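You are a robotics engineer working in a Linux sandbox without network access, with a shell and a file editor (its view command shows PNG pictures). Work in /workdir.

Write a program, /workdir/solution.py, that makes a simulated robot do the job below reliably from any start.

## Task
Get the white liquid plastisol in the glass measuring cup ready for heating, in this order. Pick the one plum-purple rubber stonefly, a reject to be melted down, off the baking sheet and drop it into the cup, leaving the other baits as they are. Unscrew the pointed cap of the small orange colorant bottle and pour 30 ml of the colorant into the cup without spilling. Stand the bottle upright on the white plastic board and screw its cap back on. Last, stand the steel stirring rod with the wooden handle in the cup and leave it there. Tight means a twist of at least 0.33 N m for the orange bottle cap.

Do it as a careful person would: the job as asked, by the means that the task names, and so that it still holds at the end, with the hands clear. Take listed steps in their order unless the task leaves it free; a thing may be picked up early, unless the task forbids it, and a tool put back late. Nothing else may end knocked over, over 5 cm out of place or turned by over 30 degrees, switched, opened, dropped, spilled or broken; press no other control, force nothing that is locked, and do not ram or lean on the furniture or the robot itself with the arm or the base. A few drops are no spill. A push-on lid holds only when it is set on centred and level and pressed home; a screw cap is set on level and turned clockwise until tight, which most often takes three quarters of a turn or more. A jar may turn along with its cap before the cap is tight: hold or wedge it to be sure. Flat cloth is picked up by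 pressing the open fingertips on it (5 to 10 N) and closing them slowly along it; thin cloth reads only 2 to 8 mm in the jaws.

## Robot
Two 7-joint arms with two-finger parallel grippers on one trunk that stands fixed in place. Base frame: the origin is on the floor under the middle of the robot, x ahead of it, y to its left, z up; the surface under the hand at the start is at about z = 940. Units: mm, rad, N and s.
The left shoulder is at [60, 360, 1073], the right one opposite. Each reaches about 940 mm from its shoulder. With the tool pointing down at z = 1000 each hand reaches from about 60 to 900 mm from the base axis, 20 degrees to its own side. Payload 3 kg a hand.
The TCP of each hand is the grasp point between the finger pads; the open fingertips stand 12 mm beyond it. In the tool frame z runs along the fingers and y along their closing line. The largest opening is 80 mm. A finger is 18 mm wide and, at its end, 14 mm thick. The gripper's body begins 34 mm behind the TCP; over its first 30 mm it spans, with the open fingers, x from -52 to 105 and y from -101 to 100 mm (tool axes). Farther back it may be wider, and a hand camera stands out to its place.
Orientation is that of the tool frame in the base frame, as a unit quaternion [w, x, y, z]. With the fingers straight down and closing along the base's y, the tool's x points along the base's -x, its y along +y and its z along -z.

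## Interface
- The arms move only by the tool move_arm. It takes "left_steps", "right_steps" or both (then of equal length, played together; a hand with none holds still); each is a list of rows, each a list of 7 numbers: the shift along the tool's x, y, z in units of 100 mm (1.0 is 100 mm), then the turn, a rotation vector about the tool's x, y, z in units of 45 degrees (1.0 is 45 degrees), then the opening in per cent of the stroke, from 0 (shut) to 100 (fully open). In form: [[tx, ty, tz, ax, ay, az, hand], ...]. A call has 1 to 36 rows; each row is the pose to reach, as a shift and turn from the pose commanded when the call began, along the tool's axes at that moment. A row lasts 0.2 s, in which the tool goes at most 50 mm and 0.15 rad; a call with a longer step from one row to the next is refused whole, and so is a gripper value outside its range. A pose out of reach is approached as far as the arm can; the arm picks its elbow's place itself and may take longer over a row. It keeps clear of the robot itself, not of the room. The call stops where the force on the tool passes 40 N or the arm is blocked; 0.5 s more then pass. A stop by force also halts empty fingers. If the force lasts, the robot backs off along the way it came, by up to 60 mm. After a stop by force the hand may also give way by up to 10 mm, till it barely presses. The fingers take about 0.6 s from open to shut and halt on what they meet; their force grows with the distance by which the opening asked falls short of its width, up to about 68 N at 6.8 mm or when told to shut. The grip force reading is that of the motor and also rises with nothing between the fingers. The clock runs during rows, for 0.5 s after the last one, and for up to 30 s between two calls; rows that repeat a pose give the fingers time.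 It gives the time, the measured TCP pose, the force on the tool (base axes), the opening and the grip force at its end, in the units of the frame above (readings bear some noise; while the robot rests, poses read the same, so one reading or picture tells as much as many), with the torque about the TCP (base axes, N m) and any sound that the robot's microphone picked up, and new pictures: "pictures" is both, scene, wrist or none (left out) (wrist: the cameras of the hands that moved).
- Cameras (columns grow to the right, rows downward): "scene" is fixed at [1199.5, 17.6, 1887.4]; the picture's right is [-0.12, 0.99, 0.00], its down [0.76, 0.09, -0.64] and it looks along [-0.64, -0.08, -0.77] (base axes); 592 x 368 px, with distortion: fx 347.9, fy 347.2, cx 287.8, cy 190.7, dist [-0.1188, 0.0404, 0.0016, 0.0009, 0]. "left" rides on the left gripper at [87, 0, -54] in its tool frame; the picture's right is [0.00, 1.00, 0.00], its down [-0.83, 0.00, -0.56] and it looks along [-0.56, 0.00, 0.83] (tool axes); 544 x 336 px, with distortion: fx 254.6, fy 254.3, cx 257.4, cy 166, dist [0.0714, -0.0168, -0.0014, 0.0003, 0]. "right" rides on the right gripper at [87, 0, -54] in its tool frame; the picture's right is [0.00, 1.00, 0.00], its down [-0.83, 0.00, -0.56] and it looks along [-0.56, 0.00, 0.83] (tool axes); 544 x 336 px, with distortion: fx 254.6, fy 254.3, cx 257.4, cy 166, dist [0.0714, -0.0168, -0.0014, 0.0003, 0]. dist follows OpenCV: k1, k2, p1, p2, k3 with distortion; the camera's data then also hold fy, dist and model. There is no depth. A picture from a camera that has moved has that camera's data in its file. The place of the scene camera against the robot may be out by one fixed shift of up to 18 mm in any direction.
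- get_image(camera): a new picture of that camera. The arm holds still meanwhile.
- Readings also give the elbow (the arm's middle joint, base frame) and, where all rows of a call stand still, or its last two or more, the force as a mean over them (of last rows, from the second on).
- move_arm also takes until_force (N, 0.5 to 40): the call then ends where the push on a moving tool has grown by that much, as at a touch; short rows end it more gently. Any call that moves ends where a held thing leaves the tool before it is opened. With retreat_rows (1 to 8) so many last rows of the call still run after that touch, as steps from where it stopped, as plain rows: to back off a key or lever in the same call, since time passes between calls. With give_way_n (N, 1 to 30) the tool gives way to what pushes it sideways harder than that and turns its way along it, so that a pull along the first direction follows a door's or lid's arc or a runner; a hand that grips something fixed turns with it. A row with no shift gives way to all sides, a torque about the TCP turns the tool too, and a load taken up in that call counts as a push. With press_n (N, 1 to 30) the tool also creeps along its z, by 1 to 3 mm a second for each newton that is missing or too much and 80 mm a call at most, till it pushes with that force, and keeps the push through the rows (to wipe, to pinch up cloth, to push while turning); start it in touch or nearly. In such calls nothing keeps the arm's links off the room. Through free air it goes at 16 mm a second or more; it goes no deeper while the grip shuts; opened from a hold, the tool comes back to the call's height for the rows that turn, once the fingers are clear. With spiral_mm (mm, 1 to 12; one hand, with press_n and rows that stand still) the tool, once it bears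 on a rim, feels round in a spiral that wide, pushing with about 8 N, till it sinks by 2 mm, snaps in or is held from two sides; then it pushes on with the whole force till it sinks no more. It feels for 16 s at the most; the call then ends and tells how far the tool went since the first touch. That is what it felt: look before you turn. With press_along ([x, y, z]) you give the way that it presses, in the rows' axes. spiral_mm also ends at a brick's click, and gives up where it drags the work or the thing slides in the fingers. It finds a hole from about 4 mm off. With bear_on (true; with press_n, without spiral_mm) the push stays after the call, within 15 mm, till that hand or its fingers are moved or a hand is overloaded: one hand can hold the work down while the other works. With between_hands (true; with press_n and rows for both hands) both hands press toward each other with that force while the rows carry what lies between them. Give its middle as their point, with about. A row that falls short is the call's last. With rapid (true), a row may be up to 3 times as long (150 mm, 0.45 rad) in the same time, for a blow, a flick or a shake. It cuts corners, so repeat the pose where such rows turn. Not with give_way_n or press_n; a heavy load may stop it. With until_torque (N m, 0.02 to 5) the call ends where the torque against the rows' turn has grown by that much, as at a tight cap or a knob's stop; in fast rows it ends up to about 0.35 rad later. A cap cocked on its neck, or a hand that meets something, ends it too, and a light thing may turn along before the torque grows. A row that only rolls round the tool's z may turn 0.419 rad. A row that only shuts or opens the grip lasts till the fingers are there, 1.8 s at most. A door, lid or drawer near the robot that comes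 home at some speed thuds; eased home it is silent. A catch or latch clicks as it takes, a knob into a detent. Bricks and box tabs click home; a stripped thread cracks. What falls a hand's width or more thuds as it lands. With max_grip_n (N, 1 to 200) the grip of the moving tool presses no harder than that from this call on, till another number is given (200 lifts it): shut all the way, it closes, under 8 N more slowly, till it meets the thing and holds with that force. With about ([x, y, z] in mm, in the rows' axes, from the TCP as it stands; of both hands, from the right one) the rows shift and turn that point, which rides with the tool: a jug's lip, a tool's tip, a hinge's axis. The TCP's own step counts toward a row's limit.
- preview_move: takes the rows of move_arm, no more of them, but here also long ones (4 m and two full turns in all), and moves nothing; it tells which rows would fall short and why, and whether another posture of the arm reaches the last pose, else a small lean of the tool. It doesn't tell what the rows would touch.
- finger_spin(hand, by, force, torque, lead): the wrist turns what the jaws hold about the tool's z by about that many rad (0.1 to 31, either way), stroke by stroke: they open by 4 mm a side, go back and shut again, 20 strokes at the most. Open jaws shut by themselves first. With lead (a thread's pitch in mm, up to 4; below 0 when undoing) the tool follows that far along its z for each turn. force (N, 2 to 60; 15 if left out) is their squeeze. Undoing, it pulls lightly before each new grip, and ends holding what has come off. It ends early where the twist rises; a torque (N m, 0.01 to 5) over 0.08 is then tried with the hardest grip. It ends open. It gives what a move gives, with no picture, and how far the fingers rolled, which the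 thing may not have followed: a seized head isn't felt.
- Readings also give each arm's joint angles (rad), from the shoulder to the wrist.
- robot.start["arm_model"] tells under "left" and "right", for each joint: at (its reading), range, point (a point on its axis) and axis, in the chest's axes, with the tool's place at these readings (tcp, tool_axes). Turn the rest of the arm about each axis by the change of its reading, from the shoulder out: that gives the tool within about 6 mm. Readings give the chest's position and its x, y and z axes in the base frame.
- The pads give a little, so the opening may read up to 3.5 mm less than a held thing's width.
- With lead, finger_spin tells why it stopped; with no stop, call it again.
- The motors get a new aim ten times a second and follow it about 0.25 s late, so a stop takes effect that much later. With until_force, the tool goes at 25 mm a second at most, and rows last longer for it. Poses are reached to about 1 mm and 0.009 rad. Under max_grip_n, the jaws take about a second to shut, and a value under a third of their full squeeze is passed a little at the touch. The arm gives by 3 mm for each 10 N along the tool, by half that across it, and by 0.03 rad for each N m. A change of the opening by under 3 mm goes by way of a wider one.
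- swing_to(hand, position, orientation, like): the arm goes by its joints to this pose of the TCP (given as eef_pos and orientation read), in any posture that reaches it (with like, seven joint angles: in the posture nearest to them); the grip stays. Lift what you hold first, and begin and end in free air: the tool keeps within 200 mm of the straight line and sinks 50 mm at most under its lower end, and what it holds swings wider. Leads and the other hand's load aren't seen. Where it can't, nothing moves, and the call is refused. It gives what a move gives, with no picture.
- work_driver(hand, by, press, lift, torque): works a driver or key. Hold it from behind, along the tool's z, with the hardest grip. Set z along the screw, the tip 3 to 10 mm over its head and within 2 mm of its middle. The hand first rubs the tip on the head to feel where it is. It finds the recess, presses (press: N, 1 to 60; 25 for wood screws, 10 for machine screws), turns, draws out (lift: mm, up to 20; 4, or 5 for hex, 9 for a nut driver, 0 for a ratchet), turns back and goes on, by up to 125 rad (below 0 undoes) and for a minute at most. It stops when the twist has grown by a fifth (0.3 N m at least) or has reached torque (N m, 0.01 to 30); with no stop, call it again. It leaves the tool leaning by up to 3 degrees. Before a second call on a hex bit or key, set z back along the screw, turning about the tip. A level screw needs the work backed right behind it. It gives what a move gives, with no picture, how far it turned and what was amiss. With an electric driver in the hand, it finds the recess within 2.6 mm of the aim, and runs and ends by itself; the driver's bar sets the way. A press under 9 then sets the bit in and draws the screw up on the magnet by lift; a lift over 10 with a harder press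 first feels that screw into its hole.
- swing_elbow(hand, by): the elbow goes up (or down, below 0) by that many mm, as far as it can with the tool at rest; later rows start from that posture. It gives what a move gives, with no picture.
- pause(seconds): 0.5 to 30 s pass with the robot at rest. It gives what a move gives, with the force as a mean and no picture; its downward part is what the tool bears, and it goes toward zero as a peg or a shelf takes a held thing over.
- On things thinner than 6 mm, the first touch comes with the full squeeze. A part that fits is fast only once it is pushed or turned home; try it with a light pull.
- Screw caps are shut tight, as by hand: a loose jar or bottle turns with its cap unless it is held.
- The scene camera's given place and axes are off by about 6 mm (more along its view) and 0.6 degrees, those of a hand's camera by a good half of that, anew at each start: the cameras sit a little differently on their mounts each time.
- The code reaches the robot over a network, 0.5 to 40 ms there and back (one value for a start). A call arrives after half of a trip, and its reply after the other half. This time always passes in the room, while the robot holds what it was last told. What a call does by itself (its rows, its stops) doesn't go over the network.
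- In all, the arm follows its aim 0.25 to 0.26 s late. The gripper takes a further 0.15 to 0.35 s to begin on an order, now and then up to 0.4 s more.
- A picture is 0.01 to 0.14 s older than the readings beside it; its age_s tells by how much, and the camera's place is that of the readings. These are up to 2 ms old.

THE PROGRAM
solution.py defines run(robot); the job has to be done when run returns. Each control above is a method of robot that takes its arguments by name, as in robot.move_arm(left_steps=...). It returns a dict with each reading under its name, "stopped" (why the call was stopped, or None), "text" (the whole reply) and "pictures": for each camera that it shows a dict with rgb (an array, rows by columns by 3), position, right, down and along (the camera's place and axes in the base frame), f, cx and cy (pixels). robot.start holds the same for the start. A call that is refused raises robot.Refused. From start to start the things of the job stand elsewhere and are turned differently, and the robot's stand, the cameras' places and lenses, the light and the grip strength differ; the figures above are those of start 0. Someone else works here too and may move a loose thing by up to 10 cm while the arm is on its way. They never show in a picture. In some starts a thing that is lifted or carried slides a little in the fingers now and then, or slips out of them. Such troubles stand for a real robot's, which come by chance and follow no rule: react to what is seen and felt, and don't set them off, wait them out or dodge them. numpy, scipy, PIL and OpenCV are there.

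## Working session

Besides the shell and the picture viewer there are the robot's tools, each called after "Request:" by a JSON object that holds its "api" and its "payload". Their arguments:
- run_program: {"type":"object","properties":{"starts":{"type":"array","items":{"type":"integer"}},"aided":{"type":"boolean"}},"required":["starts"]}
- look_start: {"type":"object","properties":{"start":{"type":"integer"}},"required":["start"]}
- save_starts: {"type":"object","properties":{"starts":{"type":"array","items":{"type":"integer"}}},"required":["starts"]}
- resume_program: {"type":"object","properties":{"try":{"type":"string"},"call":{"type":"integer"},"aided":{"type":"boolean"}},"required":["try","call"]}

Start 0 reads:
clock: 0.0
left_eef_pos: [484.9, 230.7, 1296.4]
left_orientation: [0.0, 0.0, 1.0, 0.0]
left_contact_force: [-0.2, -0.3, -0.4]
left_moment: [-0.01, -0.01, 0.01]
left_finger_gap: 79.9
left_gripper_force: 0.0
left_joint angles: [0.126, -0.328, 0.134, 1.836, 0.044, 1.63, 0.257]
left_elbow: [34.8, 352.7, 1400.4]
right_eef_pos: [452.3, -176.3, 1389.3]
right_orientation: [0.0, 0.0, 1.0, 0.0]
right_contact_force: [-0.3, -0.2, -0.7]
right_moment: [0.03, -0.02, -0.04]
right_finger_gap: 80.0
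right_gripper_force: 0.0
right_joint angles: [0.209, -0.244, 0.18, 1.497, 0.045, 1.885, 0.398]
right_elbow: [59.5, -348.2, 1400.1]
chest position: [0.0, 0.1, 1073.1]
chest axes: [[1.0, 0.0, 0.0], [0.0, 1.0, 0.0], [0.0, 0.0, 1.0]]
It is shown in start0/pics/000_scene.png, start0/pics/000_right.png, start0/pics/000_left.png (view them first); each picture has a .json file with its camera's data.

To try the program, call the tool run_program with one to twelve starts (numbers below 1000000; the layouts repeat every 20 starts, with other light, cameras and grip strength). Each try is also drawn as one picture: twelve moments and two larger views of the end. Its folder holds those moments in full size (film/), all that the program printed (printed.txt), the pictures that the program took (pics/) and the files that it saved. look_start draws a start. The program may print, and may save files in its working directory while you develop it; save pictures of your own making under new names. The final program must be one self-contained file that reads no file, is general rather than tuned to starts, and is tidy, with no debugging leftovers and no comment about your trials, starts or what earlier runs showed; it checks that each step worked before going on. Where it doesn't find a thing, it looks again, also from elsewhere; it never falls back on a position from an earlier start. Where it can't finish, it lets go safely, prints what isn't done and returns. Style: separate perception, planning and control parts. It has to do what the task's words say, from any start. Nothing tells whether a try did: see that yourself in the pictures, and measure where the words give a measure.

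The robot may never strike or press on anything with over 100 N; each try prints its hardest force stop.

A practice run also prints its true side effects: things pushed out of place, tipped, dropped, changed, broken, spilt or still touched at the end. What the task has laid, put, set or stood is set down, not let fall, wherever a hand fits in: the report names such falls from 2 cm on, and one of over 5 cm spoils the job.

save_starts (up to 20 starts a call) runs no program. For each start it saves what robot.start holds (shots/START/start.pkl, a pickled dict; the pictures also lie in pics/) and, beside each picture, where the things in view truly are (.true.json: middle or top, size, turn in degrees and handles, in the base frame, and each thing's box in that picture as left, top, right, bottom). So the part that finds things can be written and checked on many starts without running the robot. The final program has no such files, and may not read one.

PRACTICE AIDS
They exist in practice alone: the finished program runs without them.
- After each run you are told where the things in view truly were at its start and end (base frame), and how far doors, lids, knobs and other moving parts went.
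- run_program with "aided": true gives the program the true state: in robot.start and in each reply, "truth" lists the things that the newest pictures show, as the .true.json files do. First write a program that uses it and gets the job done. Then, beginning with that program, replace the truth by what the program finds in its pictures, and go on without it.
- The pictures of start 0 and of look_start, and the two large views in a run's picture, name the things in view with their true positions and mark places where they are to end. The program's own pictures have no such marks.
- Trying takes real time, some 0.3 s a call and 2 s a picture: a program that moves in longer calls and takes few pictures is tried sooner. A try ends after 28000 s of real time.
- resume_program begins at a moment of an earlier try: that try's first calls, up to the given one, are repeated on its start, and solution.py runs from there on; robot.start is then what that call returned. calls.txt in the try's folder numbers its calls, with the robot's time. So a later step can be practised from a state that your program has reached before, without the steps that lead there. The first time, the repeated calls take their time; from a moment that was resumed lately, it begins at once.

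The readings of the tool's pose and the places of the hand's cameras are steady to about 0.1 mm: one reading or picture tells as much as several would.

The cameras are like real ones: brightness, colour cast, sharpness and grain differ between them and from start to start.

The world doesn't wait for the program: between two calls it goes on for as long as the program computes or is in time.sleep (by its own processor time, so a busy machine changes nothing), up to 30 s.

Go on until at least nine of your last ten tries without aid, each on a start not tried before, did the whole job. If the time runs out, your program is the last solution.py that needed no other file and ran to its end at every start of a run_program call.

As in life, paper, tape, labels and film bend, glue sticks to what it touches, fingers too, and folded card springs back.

```bash
cd /workdir; ls -laR . | head -50; cat start0/pics/*.json; nproc; free -g; python3 -c "import cv2, scipy, numpy; print(cv2.__version__, scipy.__version__, numpy.__version__)"
```

```text
.:
total 16
drwxr-xr-x  4 agent agent 4096 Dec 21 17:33 .
drwxr-xr-x 22 root  root  4096 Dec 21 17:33 ..
drwxr-xr-x  2 agent agent 4096 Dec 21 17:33 pics
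drwxr-xr-x  3 agent agent 4096 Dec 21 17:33 start0

./pics:
total 8
drwxr-xr-x 2 agent agent 4096 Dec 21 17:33 .
drwxr-xr-x 4 agent agent 4096 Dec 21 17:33 ..

./start0:
total 12
drwxr-xr-x 3 agent agent 4096 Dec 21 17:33 .
drwxr-xr-x 4 agent agent 4096 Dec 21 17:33 ..
drwxr-xr-x 2 agent agent 4096 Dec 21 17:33 pics

./start0/pics:
total 852
drwxr-xr-x 2 agent agent   4096 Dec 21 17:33 .
drwxr-xr-x 3 agent agent   4096 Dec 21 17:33 ..
-rw-r--r-- 1 agent agent    269 Jan  1  1970 000_left.json
-rw-r--r-- 1 agent agent 274011 Jan  1  1970 000_left.png
-rw-r--r-- 1 agent agent    272 Jan  1  1970 000_right.json
-rw-r--r-- 1 agent agent 261157 Jan  1  1970 000_right.png
-rw-r--r-- 1 agent agent    274 Jan  1  1970 000_scene.json
-rw-r--r-- 1 agent agent 315154 Jan  1  1970 000_scene.png
{"position": [398.8, 229.5, 1350.0], "right": [-0.0012, 1.0, -0.0], "down": [0.8267, 0.001, 0.5627], "along": [0.5627, 0.0006, -0.8267], "f": 254.6, "cx": 257.4, "cy": 166.0, "fy": 254.3, "dist": [0.0714, -0.0168, -0.0014, 0.0003, 0], "model": "radial", "age_s": 0.027}{"position": [365.0, -175.3, 1443.6], "right": [-0.0013, 1.0, 0.0004], "down": [0.8265, 0.0009, 0.5629], "along": [0.5629, 0.001, -0.8265], "f": 254.6, "cx": 257.4, "cy": 166.0, "fy": 254.3, "dist": [0.0714, -0.0168, -0.0014, 0.0003, 0], "model": "radial", "age_s": 0.042}{"position": [1199.5, 17.6, 1887.4], "right": [-0.1215, 0.9926, 0.0], "down": [0.7622, 0.0933, -0.6405], "along": [-0.6358, -0.0778, -0.7679], "f": 347.9, "cx": 287.8, "cy": 190.7, "fy": 347.2, "dist": [-0.1188, 0.0404, 0.0016, 0.0009, 0], "model": "radial", "age_s": 0.112}2
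               total        used        free      shared  buff/cache   available
Mem:               3           0           3           0           0           3
Swap:              0           0           0
4.12.0 1.16.1 2.3.5
```

View /workdir/start0/pics/000_scene.png

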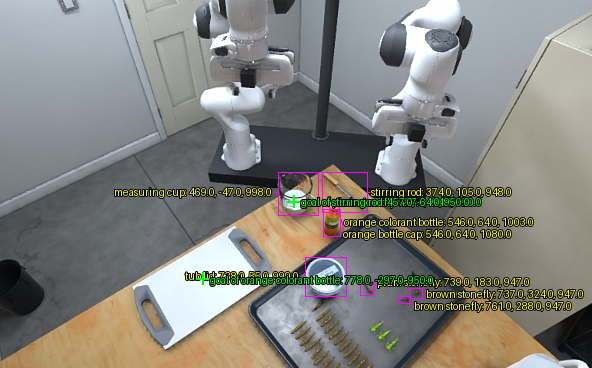

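View /workdir/start0/pics/000_right.png

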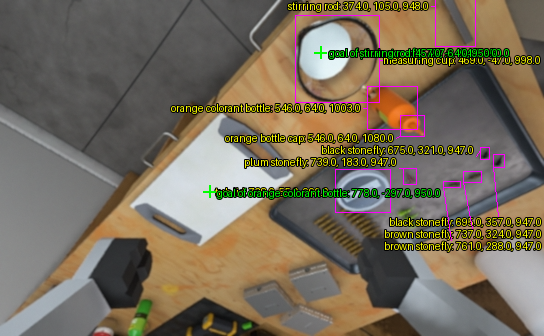

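View /workdir/start0/pics/000_left.png

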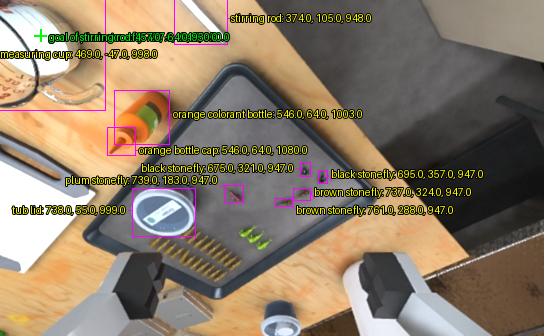

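Request:
{"api": "save_starts", "payload": {"starts": [0,1,2,3,4,5,6,7,8,9,10,11,12,13,14,15,16,17,18,19]}}

```text
shots/0: start.pkl, pics/000_scene.true.json, pics/000_right.true.json, pics/000_left.true.json
shots/1: start.pkl, pics/000_scene.true.json, pics/000_right.true.json, pics/000_left.true.json
shots/2: start.pkl, pics/000_scene.true.json, pics/000_right.true.json, pics/000_left.true.json
shots/3: start.pkl, pics/000_scene.true.json, pics/000_right.true.json, pics/000_left.true.json
shots/4: start.pkl, pics/000_scene.true.json, pics/000_right.true.json, pics/000_left.true.json
shots/5: start.pkl, pics/000_scene.true.json, pics/000_right.true.json, pics/000_left.true.json
shots/6: start.pkl, pics/000_scene.true.json, pics/000_right.true.json, pics/000_left.true.json
shots/7: start.pkl, pics/000_scene.true.json, pics/000_right.true.json, pics/000_left.true.json
shots/8: start.pkl, pics/000_scene.true.json, pics/000_right.true.json, pics/000_left.true.json
shots/9: start.pkl, pics/000_scene.true.json, pics/000_right.true.json, pics/000_left.true.json
shots/10: start.pkl, pics/000_scene.true.json, pics/000_right.true.json, pics/000_left.true.json
shots/11: start.pkl, pics/000_scene.true.json, pics/000_right.true.json, pics/000_left.true.json
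shots/12: start.pkl, pics/000_scene.true.json, pics/000_right.true.json, pics/000_left.true.json
shots/13: start.pkl, pics/000_scene.true.json, pics/000_right.true.json, pics/000_left.true.json
shots/14: start.pkl, pics/000_scene.true.json, pics/000_right.true.json, pics/000_left.true.json
shots/15: start.pkl, pics/000_scene.true.json, pics/000_right.true.json, pics/000_left.true.json
shots/16: start.pkl, pics/000_scene.true.json, pics/000_right.true.json, pics/000_left.true.json
shots/17: start.pkl, pics/000_scene.true.json, pics/000_right.true.json, pics/000_left.true.json
shots/18: start.pkl, pics/000_scene.true.json, pics/000_right.true.json, pics/000_left.true.json
shots/19: start.pkl, pics/000_scene.true.json, pics/000_right.true.json, pics/000_left.true.json
```

```bash
cd /workdir; ls -la shots/0 shots/0/pics; for c in scene left right; do echo $c; cat shots/0/pics/000_$c.true.json; echo; done; python3 -c "
import pickle
d=pickle.load(open('shots/0/start.pkl','rb'))
for k,v in d.items():
    if k=='pictures':
        for c,p in v.items(): print(c,{a:(b if a!='rgb' else b.shape) for a,b in p.items()})
    else: print(k,repr(v))
"
```

```text
shots/0:
total 1728
drwxr-xr-x  3 agent agent    4096 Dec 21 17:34 .
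drwxr-xr-x 22 agent agent    4096 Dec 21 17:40 ..
drwxr-xr-x  2 agent agent    4096 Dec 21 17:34 pics
-rw-r--r--  1 agent agent 1755289 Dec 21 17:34 start.pkl

shots/0/pics:
total 848
drwxr-xr-x 2 agent agent   4096 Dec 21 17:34 .
drwxr-xr-x 3 agent agent   4096 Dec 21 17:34 ..
-rw-r--r-- 1 agent agent    269 Jan  1  1970 000_left.json
-rw-r--r-- 1 agent agent 267052 Jan  1  1970 000_left.png
-rw-r--r-- 1 agent agent   1879 Jan  1  1970 000_left.true.json
-rw-r--r-- 1 agent agent    272 Jan  1  1970 000_right.json
-rw-r--r-- 1 agent agent 250617 Jan  1  1970 000_right.png
-rw-r--r-- 1 agent agent   1880 Jan  1  1970 000_right.true.json
-rw-r--r-- 1 agent agent    274 Jan  1  1970 000_scene.json
-rw-r--r-- 1 agent agent 311251 Jan  1  1970 000_scene.png
-rw-r--r-- 1 agent agent   1825 Jan  1  1970 000_scene.true.json
scene
{"time_s": 0.0, "things": [{"name": "plum stonefly", "centre": [739.0, 183.0, 947.0], "size": [36.0, 8.0, 7.0], "yaw": 37.0, "tilt": 0, "foot_top_z": [944.0, 951.0], "box": [360, 281, 373, 295]}, {"name": "measuring cup", "centre": [469.0, -47.0, 998.0], "size": [154.0, 111.0, 116.0], "yaw": -126.0, "tilt": 0, "foot_top_z": [940.0, 1056.0], "handles": [[509.0, 8.0, 1012.0]], "box": [278, 172, 318, 215]}, {"name": "orange colorant bottle", "centre": [546.0, 64.0, 1003.0], "size": [44.0, 44.0, 126.0], "yaw": 126.0, "tilt": 0, "foot_top_z": [940.0, 1066.0], "box": [323, 209, 340, 236]}, {"name": "white board", "top": [778.0, -297.0, 950.0], "size": [260.0, 190.0], "yaw": -45.0}, {"name": "stirring rod", "centre": [374.0, 105.0, 948.0], "size": [222.0, 18.0, 16.0], "yaw": 45.0, "tilt": 0, "foot_top_z": [940.0, 956.0], "box": [322, 172, 367, 212]}, {"name": "orange bottle cap", "centre": [546.0, 64.0, 1080.0], "size": [24.0, 24.0, 43.0], "yaw": 126.0, "tilt":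 0, "foot_top_z": [1058.0, 1101.0], "box": [329, 200, 339, 212]}, {"name": "black stonefly", "centre": [675.0, 321.0, 947.0], "size": [22.0, 7.0, 6.0], "yaw": 10.0, "tilt": 0, "foot_top_z": [944.0, 950.0]}, {"name": "tub lid", "centre": [738.0, 55.0, 999.0], "size": [114.0, 114.0, 12.0], "yaw": -45.0, "tilt": 0, "foot_top_z": [993.0, 1005.0], "box": [305, 257, 346, 296]}, {"name": "black stonefly", "centre": [695.0, 357.0, 947.0], "size": [22.0, 7.0, 6.0], "yaw": 5.0, "tilt": 0, "foot_top_z": [944.0, 950.0]}, {"name": "brown stonefly", "centre": [737.0, 324.0, 947.0], "size": [27.0, 8.0, 7.0], "yaw": 125.0, "tilt": 0, "foot_top_z": [944.0, 951.0], "box": [409, 288, 422, 298]}, {"name": "brown stonefly", "centre": [761.0, 288.0, 947.0], "size": [27.0, 8.0, 7.0], "yaw": 105.0, "tilt": 0, "foot_top_z": [944.0, 951.0], "box": [398, 296, 410, 303]}]}
left
{"time_s": 0.0, "things": [{"name": "plum stonefly", "centre": [739.0, 183.0, 947.0], "size": [36.0, 8.0, 7.0], "yaw": 37.0, "tilt": 0, "foot_top_z": [944.0, 951.0], "box": [224, 185, 243, 202]}, {"name": "measuring cup", "centre": [469.0, -47.0, 998.0], "size": [154.0, 111.0, 116.0], "yaw": -126.0, "tilt": 0, "foot_top_z": [940.0, 1056.0], "handles": [[509.0, 8.0, 1012.0]], "box": [-34, -7, 105, 110]}, {"name": "orange colorant bottle", "centre": [546.0, 64.0, 1003.0], "size": [44.0, 44.0, 126.0], "yaw": 126.0, "tilt": 0, "foot_top_z": [940.0, 1066.0], "box": [114, 90, 169, 144]}, {"name": "white board", "top": [778.0, -297.0, 950.0], "size": [260.0, 190.0], "yaw": -45.0}, {"name": "stirring rod", "centre": [374.0, 105.0, 948.0], "size": [222.0, 18.0, 16.0], "yaw": 45.0, "tilt": 0, "foot_top_z": [940.0, 956.0], "box": [174, -6, 227, 44]}, {"name": "orange bottle cap", "centre": [546.0, 64.0, 1080.0], "size": [24.0, 24.0, 43.0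], "yaw": 126.0, "tilt": 0, "foot_top_z": [1058.0, 1101.0], "box": [107, 127, 135, 155]}, {"name": "black stonefly", "centre": [675.0, 321.0, 947.0], "size": [22.0, 7.0, 6.0], "yaw": 10.0, "tilt": 0, "foot_top_z": [944.0, 950.0], "box": [300, 162, 310, 176]}, {"name": "tub lid", "centre": [738.0, 55.0, 999.0], "size": [114.0, 114.0, 12.0], "yaw": -45.0, "tilt": 0, "foot_top_z": [993.0, 1005.0], "box": [132, 188, 195, 236]}, {"name": "black stonefly", "centre": [695.0, 357.0, 947.0], "size": [22.0, 7.0, 6.0], "yaw": 5.0, "tilt": 0, "foot_top_z": [944.0, 950.0], "box": [318, 170, 327, 183]}, {"name": "brown stonefly", "centre": [737.0, 324.0, 947.0], "size": [27.0, 8.0, 7.0], "yaw": 125.0, "tilt": 0, "foot_top_z": [944.0, 951.0], "box": [293, 188, 310, 200]}, {"name": "brown stonefly", "centre": [761.0, 288.0, 947.0], "size": [27.0, 8.0, 7.0], "yaw": 105.0, "tilt": 0, "foot_top_z": [944.0, 951.0], "box": [275, 198, 292, 206]}]}
right
{"time_s": 0.0, "things": [{"name": "plum stonefly", "centre": [739.0, 183.0, 947.0], "size": [36.0, 8.0, 7.0], "yaw": 37.0, "tilt": 0, "foot_top_z": [944.0, 951.0], "box": [403, 168, 416, 184]}, {"name": "measuring cup", "centre": [469.0, -47.0, 998.0], "size": [154.0, 111.0, 116.0], "yaw": -126.0, "tilt": 0, "foot_top_z": [940.0, 1056.0], "handles": [[509.0, 8.0, 1012.0]], "box": [295, 15, 379, 102]}, {"name": "orange colorant bottle", "centre": [546.0, 64.0, 1003.0], "size": [44.0, 44.0, 126.0], "yaw": 126.0, "tilt": 0, "foot_top_z": [940.0, 1066.0], "box": [367, 86, 417, 129]}, {"name": "white board", "top": [778.0, -297.0, 950.0], "size": [260.0, 190.0], "yaw": -45.0}, {"name": "stirring rod", "centre": [374.0, 105.0, 948.0], "size": [222.0, 18.0, 16.0], "yaw": 45.0, "tilt": 0, "foot_top_z": [940.0, 956.0], "box": [435, -11, 475, 46]}, {"name":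 "orange bottle cap", "centre": [546.0, 64.0, 1080.0], "size": [24.0, 24.0, 43.0], "yaw": 126.0, "tilt": 0, "foot_top_z": [1058.0, 1101.0], "box": [400, 115, 424, 136]}, {"name": "black stonefly", "centre": [675.0, 321.0, 947.0], "size": [22.0, 7.0, 6.0], "yaw": 10.0, "tilt": 0, "foot_top_z": [944.0, 950.0], "box": [480, 147, 489, 159]}, {"name": "tub lid", "centre": [738.0, 55.0, 999.0], "size": [114.0, 114.0, 12.0], "yaw": -45.0, "tilt": 0, "foot_top_z": [993.0, 1005.0], "box": [335, 169, 390, 212]}, {"name": "black stonefly", "centre": [695.0, 357.0, 947.0], "size": [22.0, 7.0, 6.0], "yaw": 5.0, "tilt": 0, "foot_top_z": [944.0, 950.0], "box": [493, 154, 504, 167]}, {"name": "brown stonefly", "centre": [737.0, 324.0, 947.0], "size": [27.0, 8.0, 7.0], "yaw": 125.0, "tilt": 0, "foot_top_z": [944.0, 951.0], "box": [463, 171, 481, 182]}, {"name": "brown stonefly", "centre": [761.0, 288.0, 947.0], "size": [27.0, 8.0, 7.0], "yaw": 105.0, "tilt": 0, "foot_top_z": [944.0, 951.0], "box": [443, 181, 460, 187]}]}
stopped None
text 'clock: 0.0\nleft_eef_pos: [484.9, 230.7, 1296.4]\nleft_orientation: [0.0, 0.0, 1.0, 0.0]\nleft_contact_force: [-0.2, -0.3, -0.4]\nleft_moment: [-0.01, -0.01, 0.01]\nleft_finger_gap: 79.9\nleft_gripper_force: 0.0\nleft_joint angles: [0.126, -0.328, 0.134, 1.836, 0.044, 1.63, 0.257]\nleft_elbow: [34.8, 352.7, 1400.4]\nright_eef_pos: [452.3, -176.3, 1389.3]\nright_orientation: [0.0, 0.0, 1.0, 0.0]\nright_contact_force: [-0.3, -0.2, -0.7]\nright_moment: [0.03, -0.02, -0.04]\nright_finger_gap: 80.0\nright_gripper_force: 0.0\nright_joint angles: [0.209, -0.244, 0.18, 1.497, 0.045, 1.885, 0.398]\nright_elbow: [59.5, -348.2, 1400.1]\nchest position: [0.0, 0.1, 1073.1]\nchest axes: [[1.0, 0.0, 0.0], [0.0, 1.0, 0.0], [0.0, 0.0, 1.0]]'
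clock 0.0
left_eef_pos [484.9, 230.7, 1296.4]
left_orientation [0.0, 0.0, 1.0, 0.0]
left_contact_force [-0.2, -0.3, -0.4]
left_moment [-0.01, -0.01, 0.01]
left_finger_gap 79.9
left_gripper_force 0.0
left_joint angles [0.126, -0.328, 0.134, 1.836, 0.044, 1.63, 0.257]
left_elbow [34.8, 352.7, 1400.4]
right_eef_pos [452.3, -176.3, 1389.3]
right_orientation [0.0, 0.0, 1.0, 0.0]
right_contact_force [-0.3, -0.2, -0.7]
right_moment [0.03, -0.02, -0.04]
right_finger_gap 80.0
right_gripper_force 0.0
right_joint angles [0.209, -0.244, 0.18, 1.497, 0.045, 1.885, 0.398]
right_elbow [59.5, -348.2, 1400.1]
chest position [0.0, 0.1, 1073.1]
chest axes [[1.0, 0.0, 0.0], [0.0, 1.0, 0.0], [0.0, 0.0, 1.0]]
scene {'position': array([1199.5,   17.6, 1887.4]), 'right': array([-0.1215,  0.9926,  0.    ]), 'down': array([ 0.7622,  0.0933, -0.6405]), 'along': array([-0.6358, -0.0778, -0.7679]), 'f': 347.9, 'cx': 287.8, 'cy': 190.7, 'fy': 347.2, 'dist': array([-0.1188,  0.0404,  0.0016,  0.0009,  0.    ]), 'model': 'radial', 'age_s': 0.112, 'rgb': (368, 592, 3)}
right {'position': array([ 365. , -175.3, 1443.6]), 'right': array([-1.3e-03,  1.0e+00,  4.0e-04]), 'down': array([0.8265, 0.0009, 0.5629]), 'along': array([ 0.5629,  0.001 , -0.8265]), 'f': 254.6, 'cx': 257.4, 'cy': 166.0, 'fy': 254.3, 'dist': array([ 0.0714, -0.0168, -0.0014,  0.0003,  0.    ]), 'model': 'radial', 'age_s': 0.042, 'rgb': (336, 544, 3)}
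left {'position': array([ 398.8,  229.5, 1350. ]), 'right': array([-0.0012,  1.    , -0.    ]), 'down': array([0.8267, 0.001 , 0.5627]), 'along': array([ 5.627e-01,  6.000e-04, -8.267e-01]), 'f': 254.6, 'cx': 257.4, 'cy': 166.0, 'fy': 254.3, 'dist': array([ 0.0714, -0.0168, -0.0014,  0.0003,  0.    ]), 'model': 'radial', 'age_s': 0.027, 'rgb': (336, 544, 3)}
arm_model {'left': {'at': [0.12584, -0.32742, 0.13456, 1.83661, 0.04328, 1.62944, 0.25604], 'range': [[-2.86234, 2.86234], [-1.72788, 1.72788], [-2.86234, 2.86234], [0.10472, 3.03687], [-2.86234, 2.86234], [-0.57596, 3.12414], [-3.64774, 2.07694]], 'point': [[60.0, 360.0, 0.0], [60.0, 360.0, 0.0], [-40.8, 372.8, 299.2], [34.6, 352.1, 325.5], [399.8, 252.8, 430.3], [399.8, 252.8, 430.3], [485.0, 230.5, 323.4]], 'axis': [[0.0, 0.0, -1.0], [0.1256, 0.9921, 0.0], [0.3191, -0.0404, -0.9469], [0.2505, 0.9672, 0.0432], [-0.9657, 0.2527, -0.0587], [0.2532, 0.9674, 0.0], [-0.0001, 0.0, 1.0]], 'slides': [False, False, False, False, False, False, False], 'tcp': [485.0, 230.5, 223.4], 'tool_axes': [[-1.0, 0.0, -0.0001], [0.0, 1.0, 0.0], [0.0001, 0.0, -1.0]]}, 'right': {'at': [0.20961, -0.24435, 0.17907, 1.49679, 0.04538, 1.88513, 0.39741], 'range': [[-2.86234, 2.86234], [-1.72788, 1.72788], [-2.86234, 2.86234], [0.10472, 3.03687], [-2.86234, 2.86234], [-0.57596, 3.12414], [-3.64774, 2.07694]], 'point': [[60.0, -360.0, 0.0], [60.0, -360.0, 0.0], [-14.8, -375.9, 306.6], [59.2, -345.1, 326.3], [371.0, -210.2, 523.3], [371.0, -210.2, 523.3], [452.1, -176.1, 416.3]], 'axis': [[0.0, 0.0, 1.0], [-0.2081, 0.9781, 0.0], [-0.2367, -0.0503, 0.9703], [-0.3738, 0.9265, -0.0431], [0.8769, 0.3681, 0.3091], [-0.3871, 0.922, 0.0001], [-0.0001, 0.0001, -1.0]], 'slides': [False, False, False, False, False, False, False], 'tcp': [452.1, -176.1, 316.3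], 'tool_axes': [[-1.0, -0.0001, 0.0001], [-0.0001, 1.0, 0.0001], [-0.0001, 0.0001, -1.0]]}}
```

```bash
cd /workdir; cat > dump.py <<'E'
import json,pickle,numpy as np
for s in range(20):
    T={}
    L=[]
    for c in ['scene','left','right']:
        for t in json.load(open(f'shots/{s}/pics/000_{c}.true.json'))['things']:
            k=(t['name'],tuple(t.get('centre',t.get('top'))))
            T[k]=t
    d=pickle.load(open(f'shots/{s}/start.pkl','rb'))
    print('---',s,d['left_eef_pos'],d['right_eef_pos'],d['chest position'],d['pictures']['scene']['position'],d['pictures']['scene']['f'],d['pictures']['left']['f'],d['pictures']['right']['f'])
    for k,t in sorted(T.items()):
        if 'black' in k[0] or 'brown' in k[0] or 'cap' in k[0]: continue
        print('   ',k[0],k[1],t['size'],t['yaw'],t.get('handles',''))
E
python3 dump.py
python3 -c "
from PIL import Image
for k in range(2):
    W=Image.new('RGB',(592*3,368*4))
    for i in range(12):
        s=k*12+i
        if s<20: W.paste(Image.open(f'shots/{s}/pics/000_scene.png'),(592*(i%3),368*(i//3)))
    W.save(f'/tmp/m{k}.png')
"
```

```text
--- 0 [484.9, 230.7, 1296.4] [452.3, -176.3, 1389.3] [0.0, 0.1, 1073.1] [1199.5   17.6 1887.4] 347.9 254.6 254.6
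    measuring cup (469.0, -47.0, 998.0) [154.0, 111.0, 116.0] -126.0 [[509.0, 8.0, 1012.0]]
    orange colorant bottle (546.0, 64.0, 1003.0) [44.0, 44.0, 126.0] 126.0 
    plum stonefly (739.0, 183.0, 947.0) [36.0, 8.0, 7.0] 37.0 
    stirring rod (374.0, 105.0, 948.0) [222.0, 18.0, 16.0] 45.0 
    tub lid (738.0, 55.0, 999.0) [114.0, 114.0, 12.0] -45.0 
    white board (778.0, -297.0, 950.0) [260.0, 190.0] -45.0 
--- 1 [459.0, 157.5, 1303.6] [497.9, -222.0, 1303.0] [-0.1, 0.1, 1072.9] [1238.4   76.1 1759.4] 362.3 254.6 254.6
    bait tub (703.0, 90.0, 974.0) [103.0, 101.0, 59.0] -45.0 
    measuring cup (424.0, -29.0, 998.0) [154.0, 111.0, 116.0] 36.0 [[368.0, -70.0, 1012.0]]
    orange colorant bottle (469.0, -141.0, 1003.0) [44.0, 44.0, 126.0] -59.0 
    plastic board (742.0, -262.0, 945.0) [394.0, 225.0, 11.0] -45.0 
    plastisol puck (703.0, 90.0, 967.0) [86.0, 86.0, 38.0] -45.0 
    plum stonefly (704.0, 218.0, 947.0) [36.0, 8.0, 7.0] 37.0 
    stirring rod (374.0, 94.0, 948.0) [222.0, 18.0, 16.0] -146.0 
    tub lid (703.0, 90.0, 999.0) [114.0, 114.0, 12.0] -45.0 
    white board (742.0, -262.0, 950.0) [260.0, 190.0] -45.0 
--- 2 [554.5, 229.8, 1318.4] [570.6, -330.4, 1304.2] [-0.1, -0.1, 1072.9] [1259.8   88.5 1767.1] 358.6 254.6 254.6
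    bait tub (703.0, 91.0, 974.0) [103.0, 101.0, 59.0] -45.0 
    baking sheet (752.0, 195.0, 952.0) [516.0, 380.0, 25.0] -43.0 
    measuring cup (371.0, -8.0, 998.0) [154.0, 111.0, 116.0] 136.0 [[420.0, -56.0, 1012.0]]
    orange colorant bottle (504.0, -104.0, 1003.0) [44.0, 44.0, 126.0] 68.0 
    plastic board (743.0, -261.0, 945.0) [394.0, 225.0, 11.0] -45.0 
    plastisol puck (703.0, 91.0, 967.0) [86.0, 86.0, 38.0] -45.0 
    plum stonefly (704.0, 218.0, 947.0) [36.0, 8.0, 7.0] 37.0 
    stirring rod (317.0, 143.0, 948.0) [222.0, 18.0, 16.0] -115.0 
    tub lid (703.0, 91.0, 999.0) [114.0, 114.0, 12.0] -45.0 
    white board (743.0, -261.0, 950.0) [260.0, 190.0] -45.0 
--- 3 [467.1, 132.0, 1379.3] [473.9, -271.9, 1368.6] [0.1, -0.1, 1072.9] [1285.  -180.2 1769.3] 322.9 254.6 254.6
    measuring cup (546.0, 2.0, 998.0) [154.0, 111.0, 116.0] 131.0 [[592.0, -50.0, 1012.0]]
    orange colorant bottle (440.0, -65.0, 1003.0) [44.0, 44.0, 126.0] 45.0 
    plum stonefly (739.0, 183.0, 947.0) [36.0, 8.0, 7.0] 37.0 
    stirring rod (408.0, 119.0, 948.0) [222.0, 18.0, 16.0] -88.0 
    white board (778.0, -297.0, 950.0) [260.0, 190.0] -45.0 
--- 4 [480.5, 217.6, 1303.9] [459.5, -155.2, 1359.3] [0.1, -0.1, 1073.1] [1165.8  376.8 1768.8] 407.3 254.6 254.6
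    measuring cup (451.0, 84.0, 998.0) [154.0, 111.0, 116.0] 44.0 [[402.0, 37.0, 1012.0]]
    orange colorant bottle (424.0, -59.0, 1003.0) [44.0, 44.0, 126.0] -112.0 
    plum stonefly (739.0, 183.0, 947.0) [36.0, 8.0, 7.0] 37.0 
    stirring rod (414.0, 209.0, 948.0) [222.0, 18.0, 16.0] 48.0 
    tub lid (738.0, 55.0, 999.0) [114.0, 114.0, 12.0] -45.0 
    white board (778.0, -297.0, 950.0) [260.0, 190.0] -45.0 
--- 5 [535.0, 222.0, 1307.2] [451.1, -178.4, 1379.2] [-0.1, -0.1, 1073.0] [1048.7 -650.3 1669.6] 328.9 254.6 254.6
    bait tub (703.0, 90.0, 974.0) [103.0, 101.0, 59.0] -45.0 
    baking sheet (752.0, 195.0, 952.0) [516.0, 380.0, 25.0] -43.0 
    measuring cup (431.0, 69.0, 998.0) [154.0, 111.0, 116.0] 1.0 [[362.0, 68.0, 1012.0]]
    orange colorant bottle (566.0, 5.0, 1003.0) [44.0, 44.0, 126.0] -43.0 
    plastisol puck (703.0, 90.0, 967.0) [86.0, 86.0, 38.0] -45.0 
    plum stonefly (704.0, 218.0, 947.0) [36.0, 8.0, 7.0] 37.0 
    stirring rod (339.0, 141.0, 948.0) [222.0, 18.0, 16.0] 45.0 
    tub lid (703.0, 90.0, 999.0) [114.0, 114.0, 12.0] -45.0 
    white board (742.0, -262.0, 950.0) [260.0, 190.0] -45.0 
--- 6 [469.9, 120.6, 1355.9] [573.5, -229.2, 1307.9] [-0.0, -0.1, 1073.1] [ 644.4  786.4 1709.3] 461.1 254.6 254.6
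    measuring cup (406.0, 34.0, 998.0) [154.0, 111.0, 116.0] -154.0 [[468.0, 64.0, 1012.0]]
    orange colorant bottle (557.0, -116.0, 1003.0) [44.0, 44.0, 126.0] -140.0 
    plastic board (743.0, -261.0, 945.0) [394.0, 225.0, 11.0] -45.0 
    plum stonefly (704.0, 218.0, 947.0) [36.0, 8.0, 7.0] 37.0 
    stirring rod (314.0, 140.0, 948.0) [222.0, 18.0, 16.0] 48.0 
    tub lid (703.0, 91.0, 999.0) [114.0, 114.0, 12.0] -45.0 
    white board (743.0, -261.0, 950.0) [260.0, 190.0] -45.0 
--- 7 [603.4, 338.7, 1294.7] [528.3, -240.1, 1307.0] [-0.0, 0.2, 1073.0] [1147.4    4.7 1941.5] 323.9 254.6 254.6
    bait tub (738.0, 126.0, 974.0) [103.0, 101.0, 59.0] -45.0 
    baking sheet (788.0, 231.0, 952.0) [516.0, 380.0, 25.0] -43.0 Traceback (most recent call last):
  File "/workdir/dump.py", line 13, in <module>
    print('   ',k[0],k[1],t['size'],t['yaw'],t.get('handles',''))
                          ~^^^^^^^^
KeyError: 'size'
```

View /tmp/m0.png

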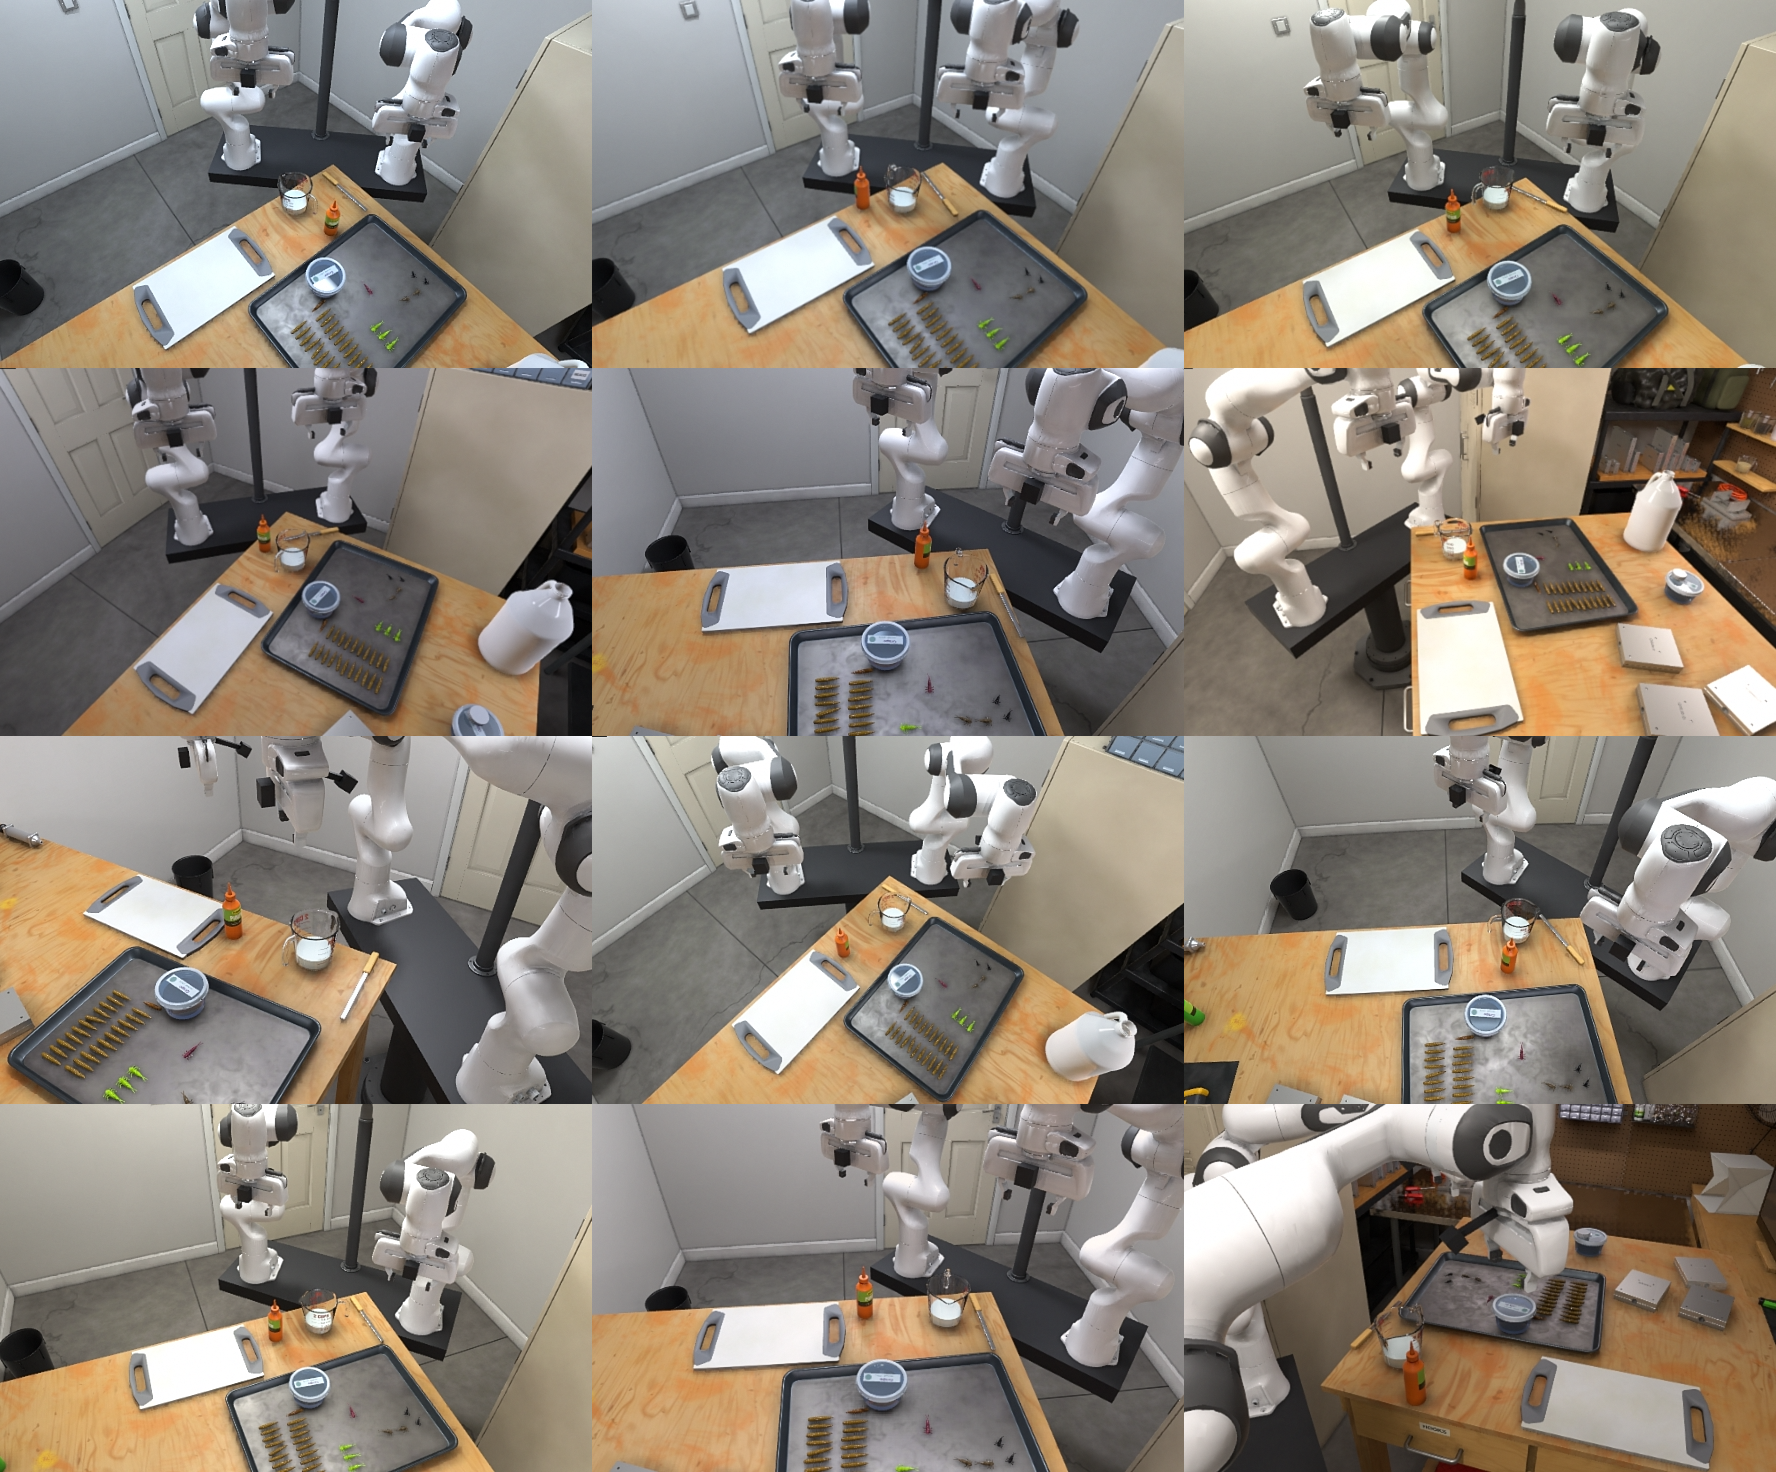

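```bash
cd /workdir; cat > dump.py <<'E'
import json,pickle,numpy as np
for s in range(20):
    T={}
    for c in ['scene','left','right']:
        for t in json.load(open(f'shots/{s}/pics/000_{c}.true.json'))['things']:
            T[t['name']]=t
    d=pickle.load(open(f'shots/{s}/start.pkl','rb'))
    def f(n):
        t=T.get(n)
        if not t: return '-'
        c=t.get('centre',t.get('top'))
        return '%4d,%4d,%4d'%(c[0],c[1],t['yaw'])
    print(s,'cup',f('measuring cup'),'| bot',f('orange colorant bottle'),'| rod',f('stirring rod'),'| fly',f('plum stonefly'),'| board',f('white board'), '| cam',np.round(d['pictures']['scene']['position']).astype(int),[ (k,v) for k,v in T.items() if 'size' not in v])
E
python3 dump.py
```

```text
0 cup  469, -47,-126 | bot  546,  64, 126 | rod  374, 105,  45 | fly  739, 183,  37 | board  778,-297, -45 | cam [1200   18 1887] []
1 cup  424, -29,  36 | bot  469,-141, -59 | rod  374,  94,-146 | fly  704, 218,  37 | board  742,-262, -45 | cam [1238   76 1759] []
2 cup  371,  -8, 136 | bot  504,-104,  68 | rod  317, 143,-115 | fly  704, 218,  37 | board  743,-261, -45 | cam [1260   88 1767] []
3 cup  546,   2, 131 | bot  440, -65,  45 | rod  408, 119, -88 | fly  739, 183,  37 | board  778,-297, -45 | cam [1285 -180 1769] []
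4 cup  451,  84,  44 | bot  424, -59,-112 | rod  414, 209,  48 | fly  739, 183,  37 | board  778,-297, -45 | cam [1166  377 1769] []
5 cup  431,  69,   1 | bot  566,   5, -43 | rod  339, 141,  45 | fly  704, 218,  37 | board  742,-262, -45 | cam [1049 -650 1670] []
6 cup  406,  34,-154 | bot  557,-116,-140 | rod  314, 140,  48 | fly  704, 218,  37 | board  743,-261, -45 | cam [ 644  786 1709] []
7 cup  482,  97, 109 | bot  590, -69,-119 | rod  374, 176,  45 | fly  739, 253,  37 | board  778,-226, -45 | cam [1147    5 1942] [('lime stonefly', {'name': 'lime stonefly', 'centre': [850.0, 275.0, 948.0], 'corners': [[840.0, 288.0, 948.0], [839.0, 287.0, 948.0], [857.0, 263.0, 948.0], [861.0, 267.0, 948.0]], 'top_z': 952.0, 'box': [490, 206, 517, 220]})]
8 cup  419, -43, 144 | bot  522,  28,   8 | rod  327,  93,-109 | fly  704, 218,  37 | board  742,-262, -45 | cam [1015  298 1901] []
9 cup  420,  97, -63 | bot  537, -25,  39 | rod  339, 211,  45 | fly  704, 289,  37 | board  742,-191, -45 | cam [1459  443 2020] []
10 cup  408,   7,  34 | bot  553,-162,-160 | rod  374, 105,  45 | fly  739, 183,  37 | board  778,-297, -45 | cam [1196  428 1727] []
11 cup  416, 110,-142 | bot  380, -40, 120 | rod  388, 251,  39 | fly  704, 218,  37 | board  742,-262, -45 | cam [ 164 -732 1666] [('lime stonefly', {'name': 'lime stonefly', 'centre': [835.0, 259.0, 948.0], 'corners': [[825.0, 272.0, 948.0], [824.0, 271.0, 948.0], [842.0, 247.0, 948.0], [846.0, 251.0, 948.0]], 'top_z': 952.0, 'box': [457, 206, 480, 219]})]
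12 cup  496, 117, -41 | bot  378,  76, 151 | rod  307, 186,  63 | fly  704, 289,  37 | board  742,-191, -45 | cam [1241 -445 1622] []
13 cup  399,  54,-126 | bot  523,  19,  48 | rod  499, 148, 132 | fly  739, 253,  37 | board  778,-226, -45 | cam [1236  379 1760] [('amber grub', {'name': 'amber grub', 'centre': [807.0, 116.0, 949.0], 'corners': [[825.0, 102.0, 949.0], [792.0, 132.0, 949.0], [789.0, 129.0, 950.0], [823.0, 100.0, 947.0]], 'top_z': 954.0, 'box': [384, 186, 395, 194]}), ('lime stonefly', {'name': 'lime stonefly', 'centre': [850.0, 275.0, 948.0], 'corners': [[840.0, 288.0, 948.0], [839.0, 287.0, 948.0], [857.0, 263.0, 948.0], [861.0, 267.0, 948.0]], 'top_z': 952.0, 'box': [452, 193, 474, 206]})]
14 cup  435, 144, 125 | bot  506, -76, 147 | rod  339, 211,  45 | fly  704, 289,  37 | board  742,-191, -45 | cam [ 905  756 1644] [('amber grub', {'name': 'amber grub', 'centre': [771.0, 152.0, 949.0], 'corners': [[790.0, 137.0, 949.0], [757.0, 167.0, 949.0], [754.0, 164.0, 950.0], [788.0, 135.0, 947.0]], 'top_z': 954.0}), ('lime stonefly', {'name': 'lime stonefly', 'centre': [815.0, 310.0, 948.0], 'corners': [[805.0, 323.0, 948.0], [803.0, 322.0, 948.0], [822.0, 298.0, 948.0], [826.0, 302.0, 948.0]], 'top_z': 952.0, 'box': [439, 210, 462, 222]})]
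15 cup  488,  82,-121 | bot  555, -50,  60 | rod  346, 140,-123 | fly  739, 254,  37 | board  778,-226, -45 | cam [ 939  543 1871] []
16 cup  432,  41,-121 | bot  548, -40,   8 | rod  339, 141,  45 | fly  704, 218,  37 | board  742,-262, -45 | cam [1194  197 1848] [('lime stonefly', {'name': 'lime stonefly', 'centre': [815.0, 240.0, 948.0], 'corners': [[805.0, 253.0, 948.0], [803.0, 251.0, 948.0], [822.0, 228.0, 948.0], [826.0, 231.0, 948.0]], 'top_z': 952.0, 'box': [465, 189, 491, 204]})]
17 cup  415, -13, -78 | bot  589,  26, -52 | rod  338, 141,  45 | fly  704, 218,  37 | board  743,-261, -45 | cam [1305 -300 1659] []
18 cup  482,  10, -38 | bot  563,-105, 141 | rod  374, 105,  45 | fly  739, 183,  37 | board  778,-297, -45 | cam [1353   18 1745] []
19 cup  418,   5,  82 | bot  558, -97, -94 | rod  440, 170, 128 | fly  704, 218,  37 | board  742,-262, -45 | cam [ 809 -501 1907] []
```

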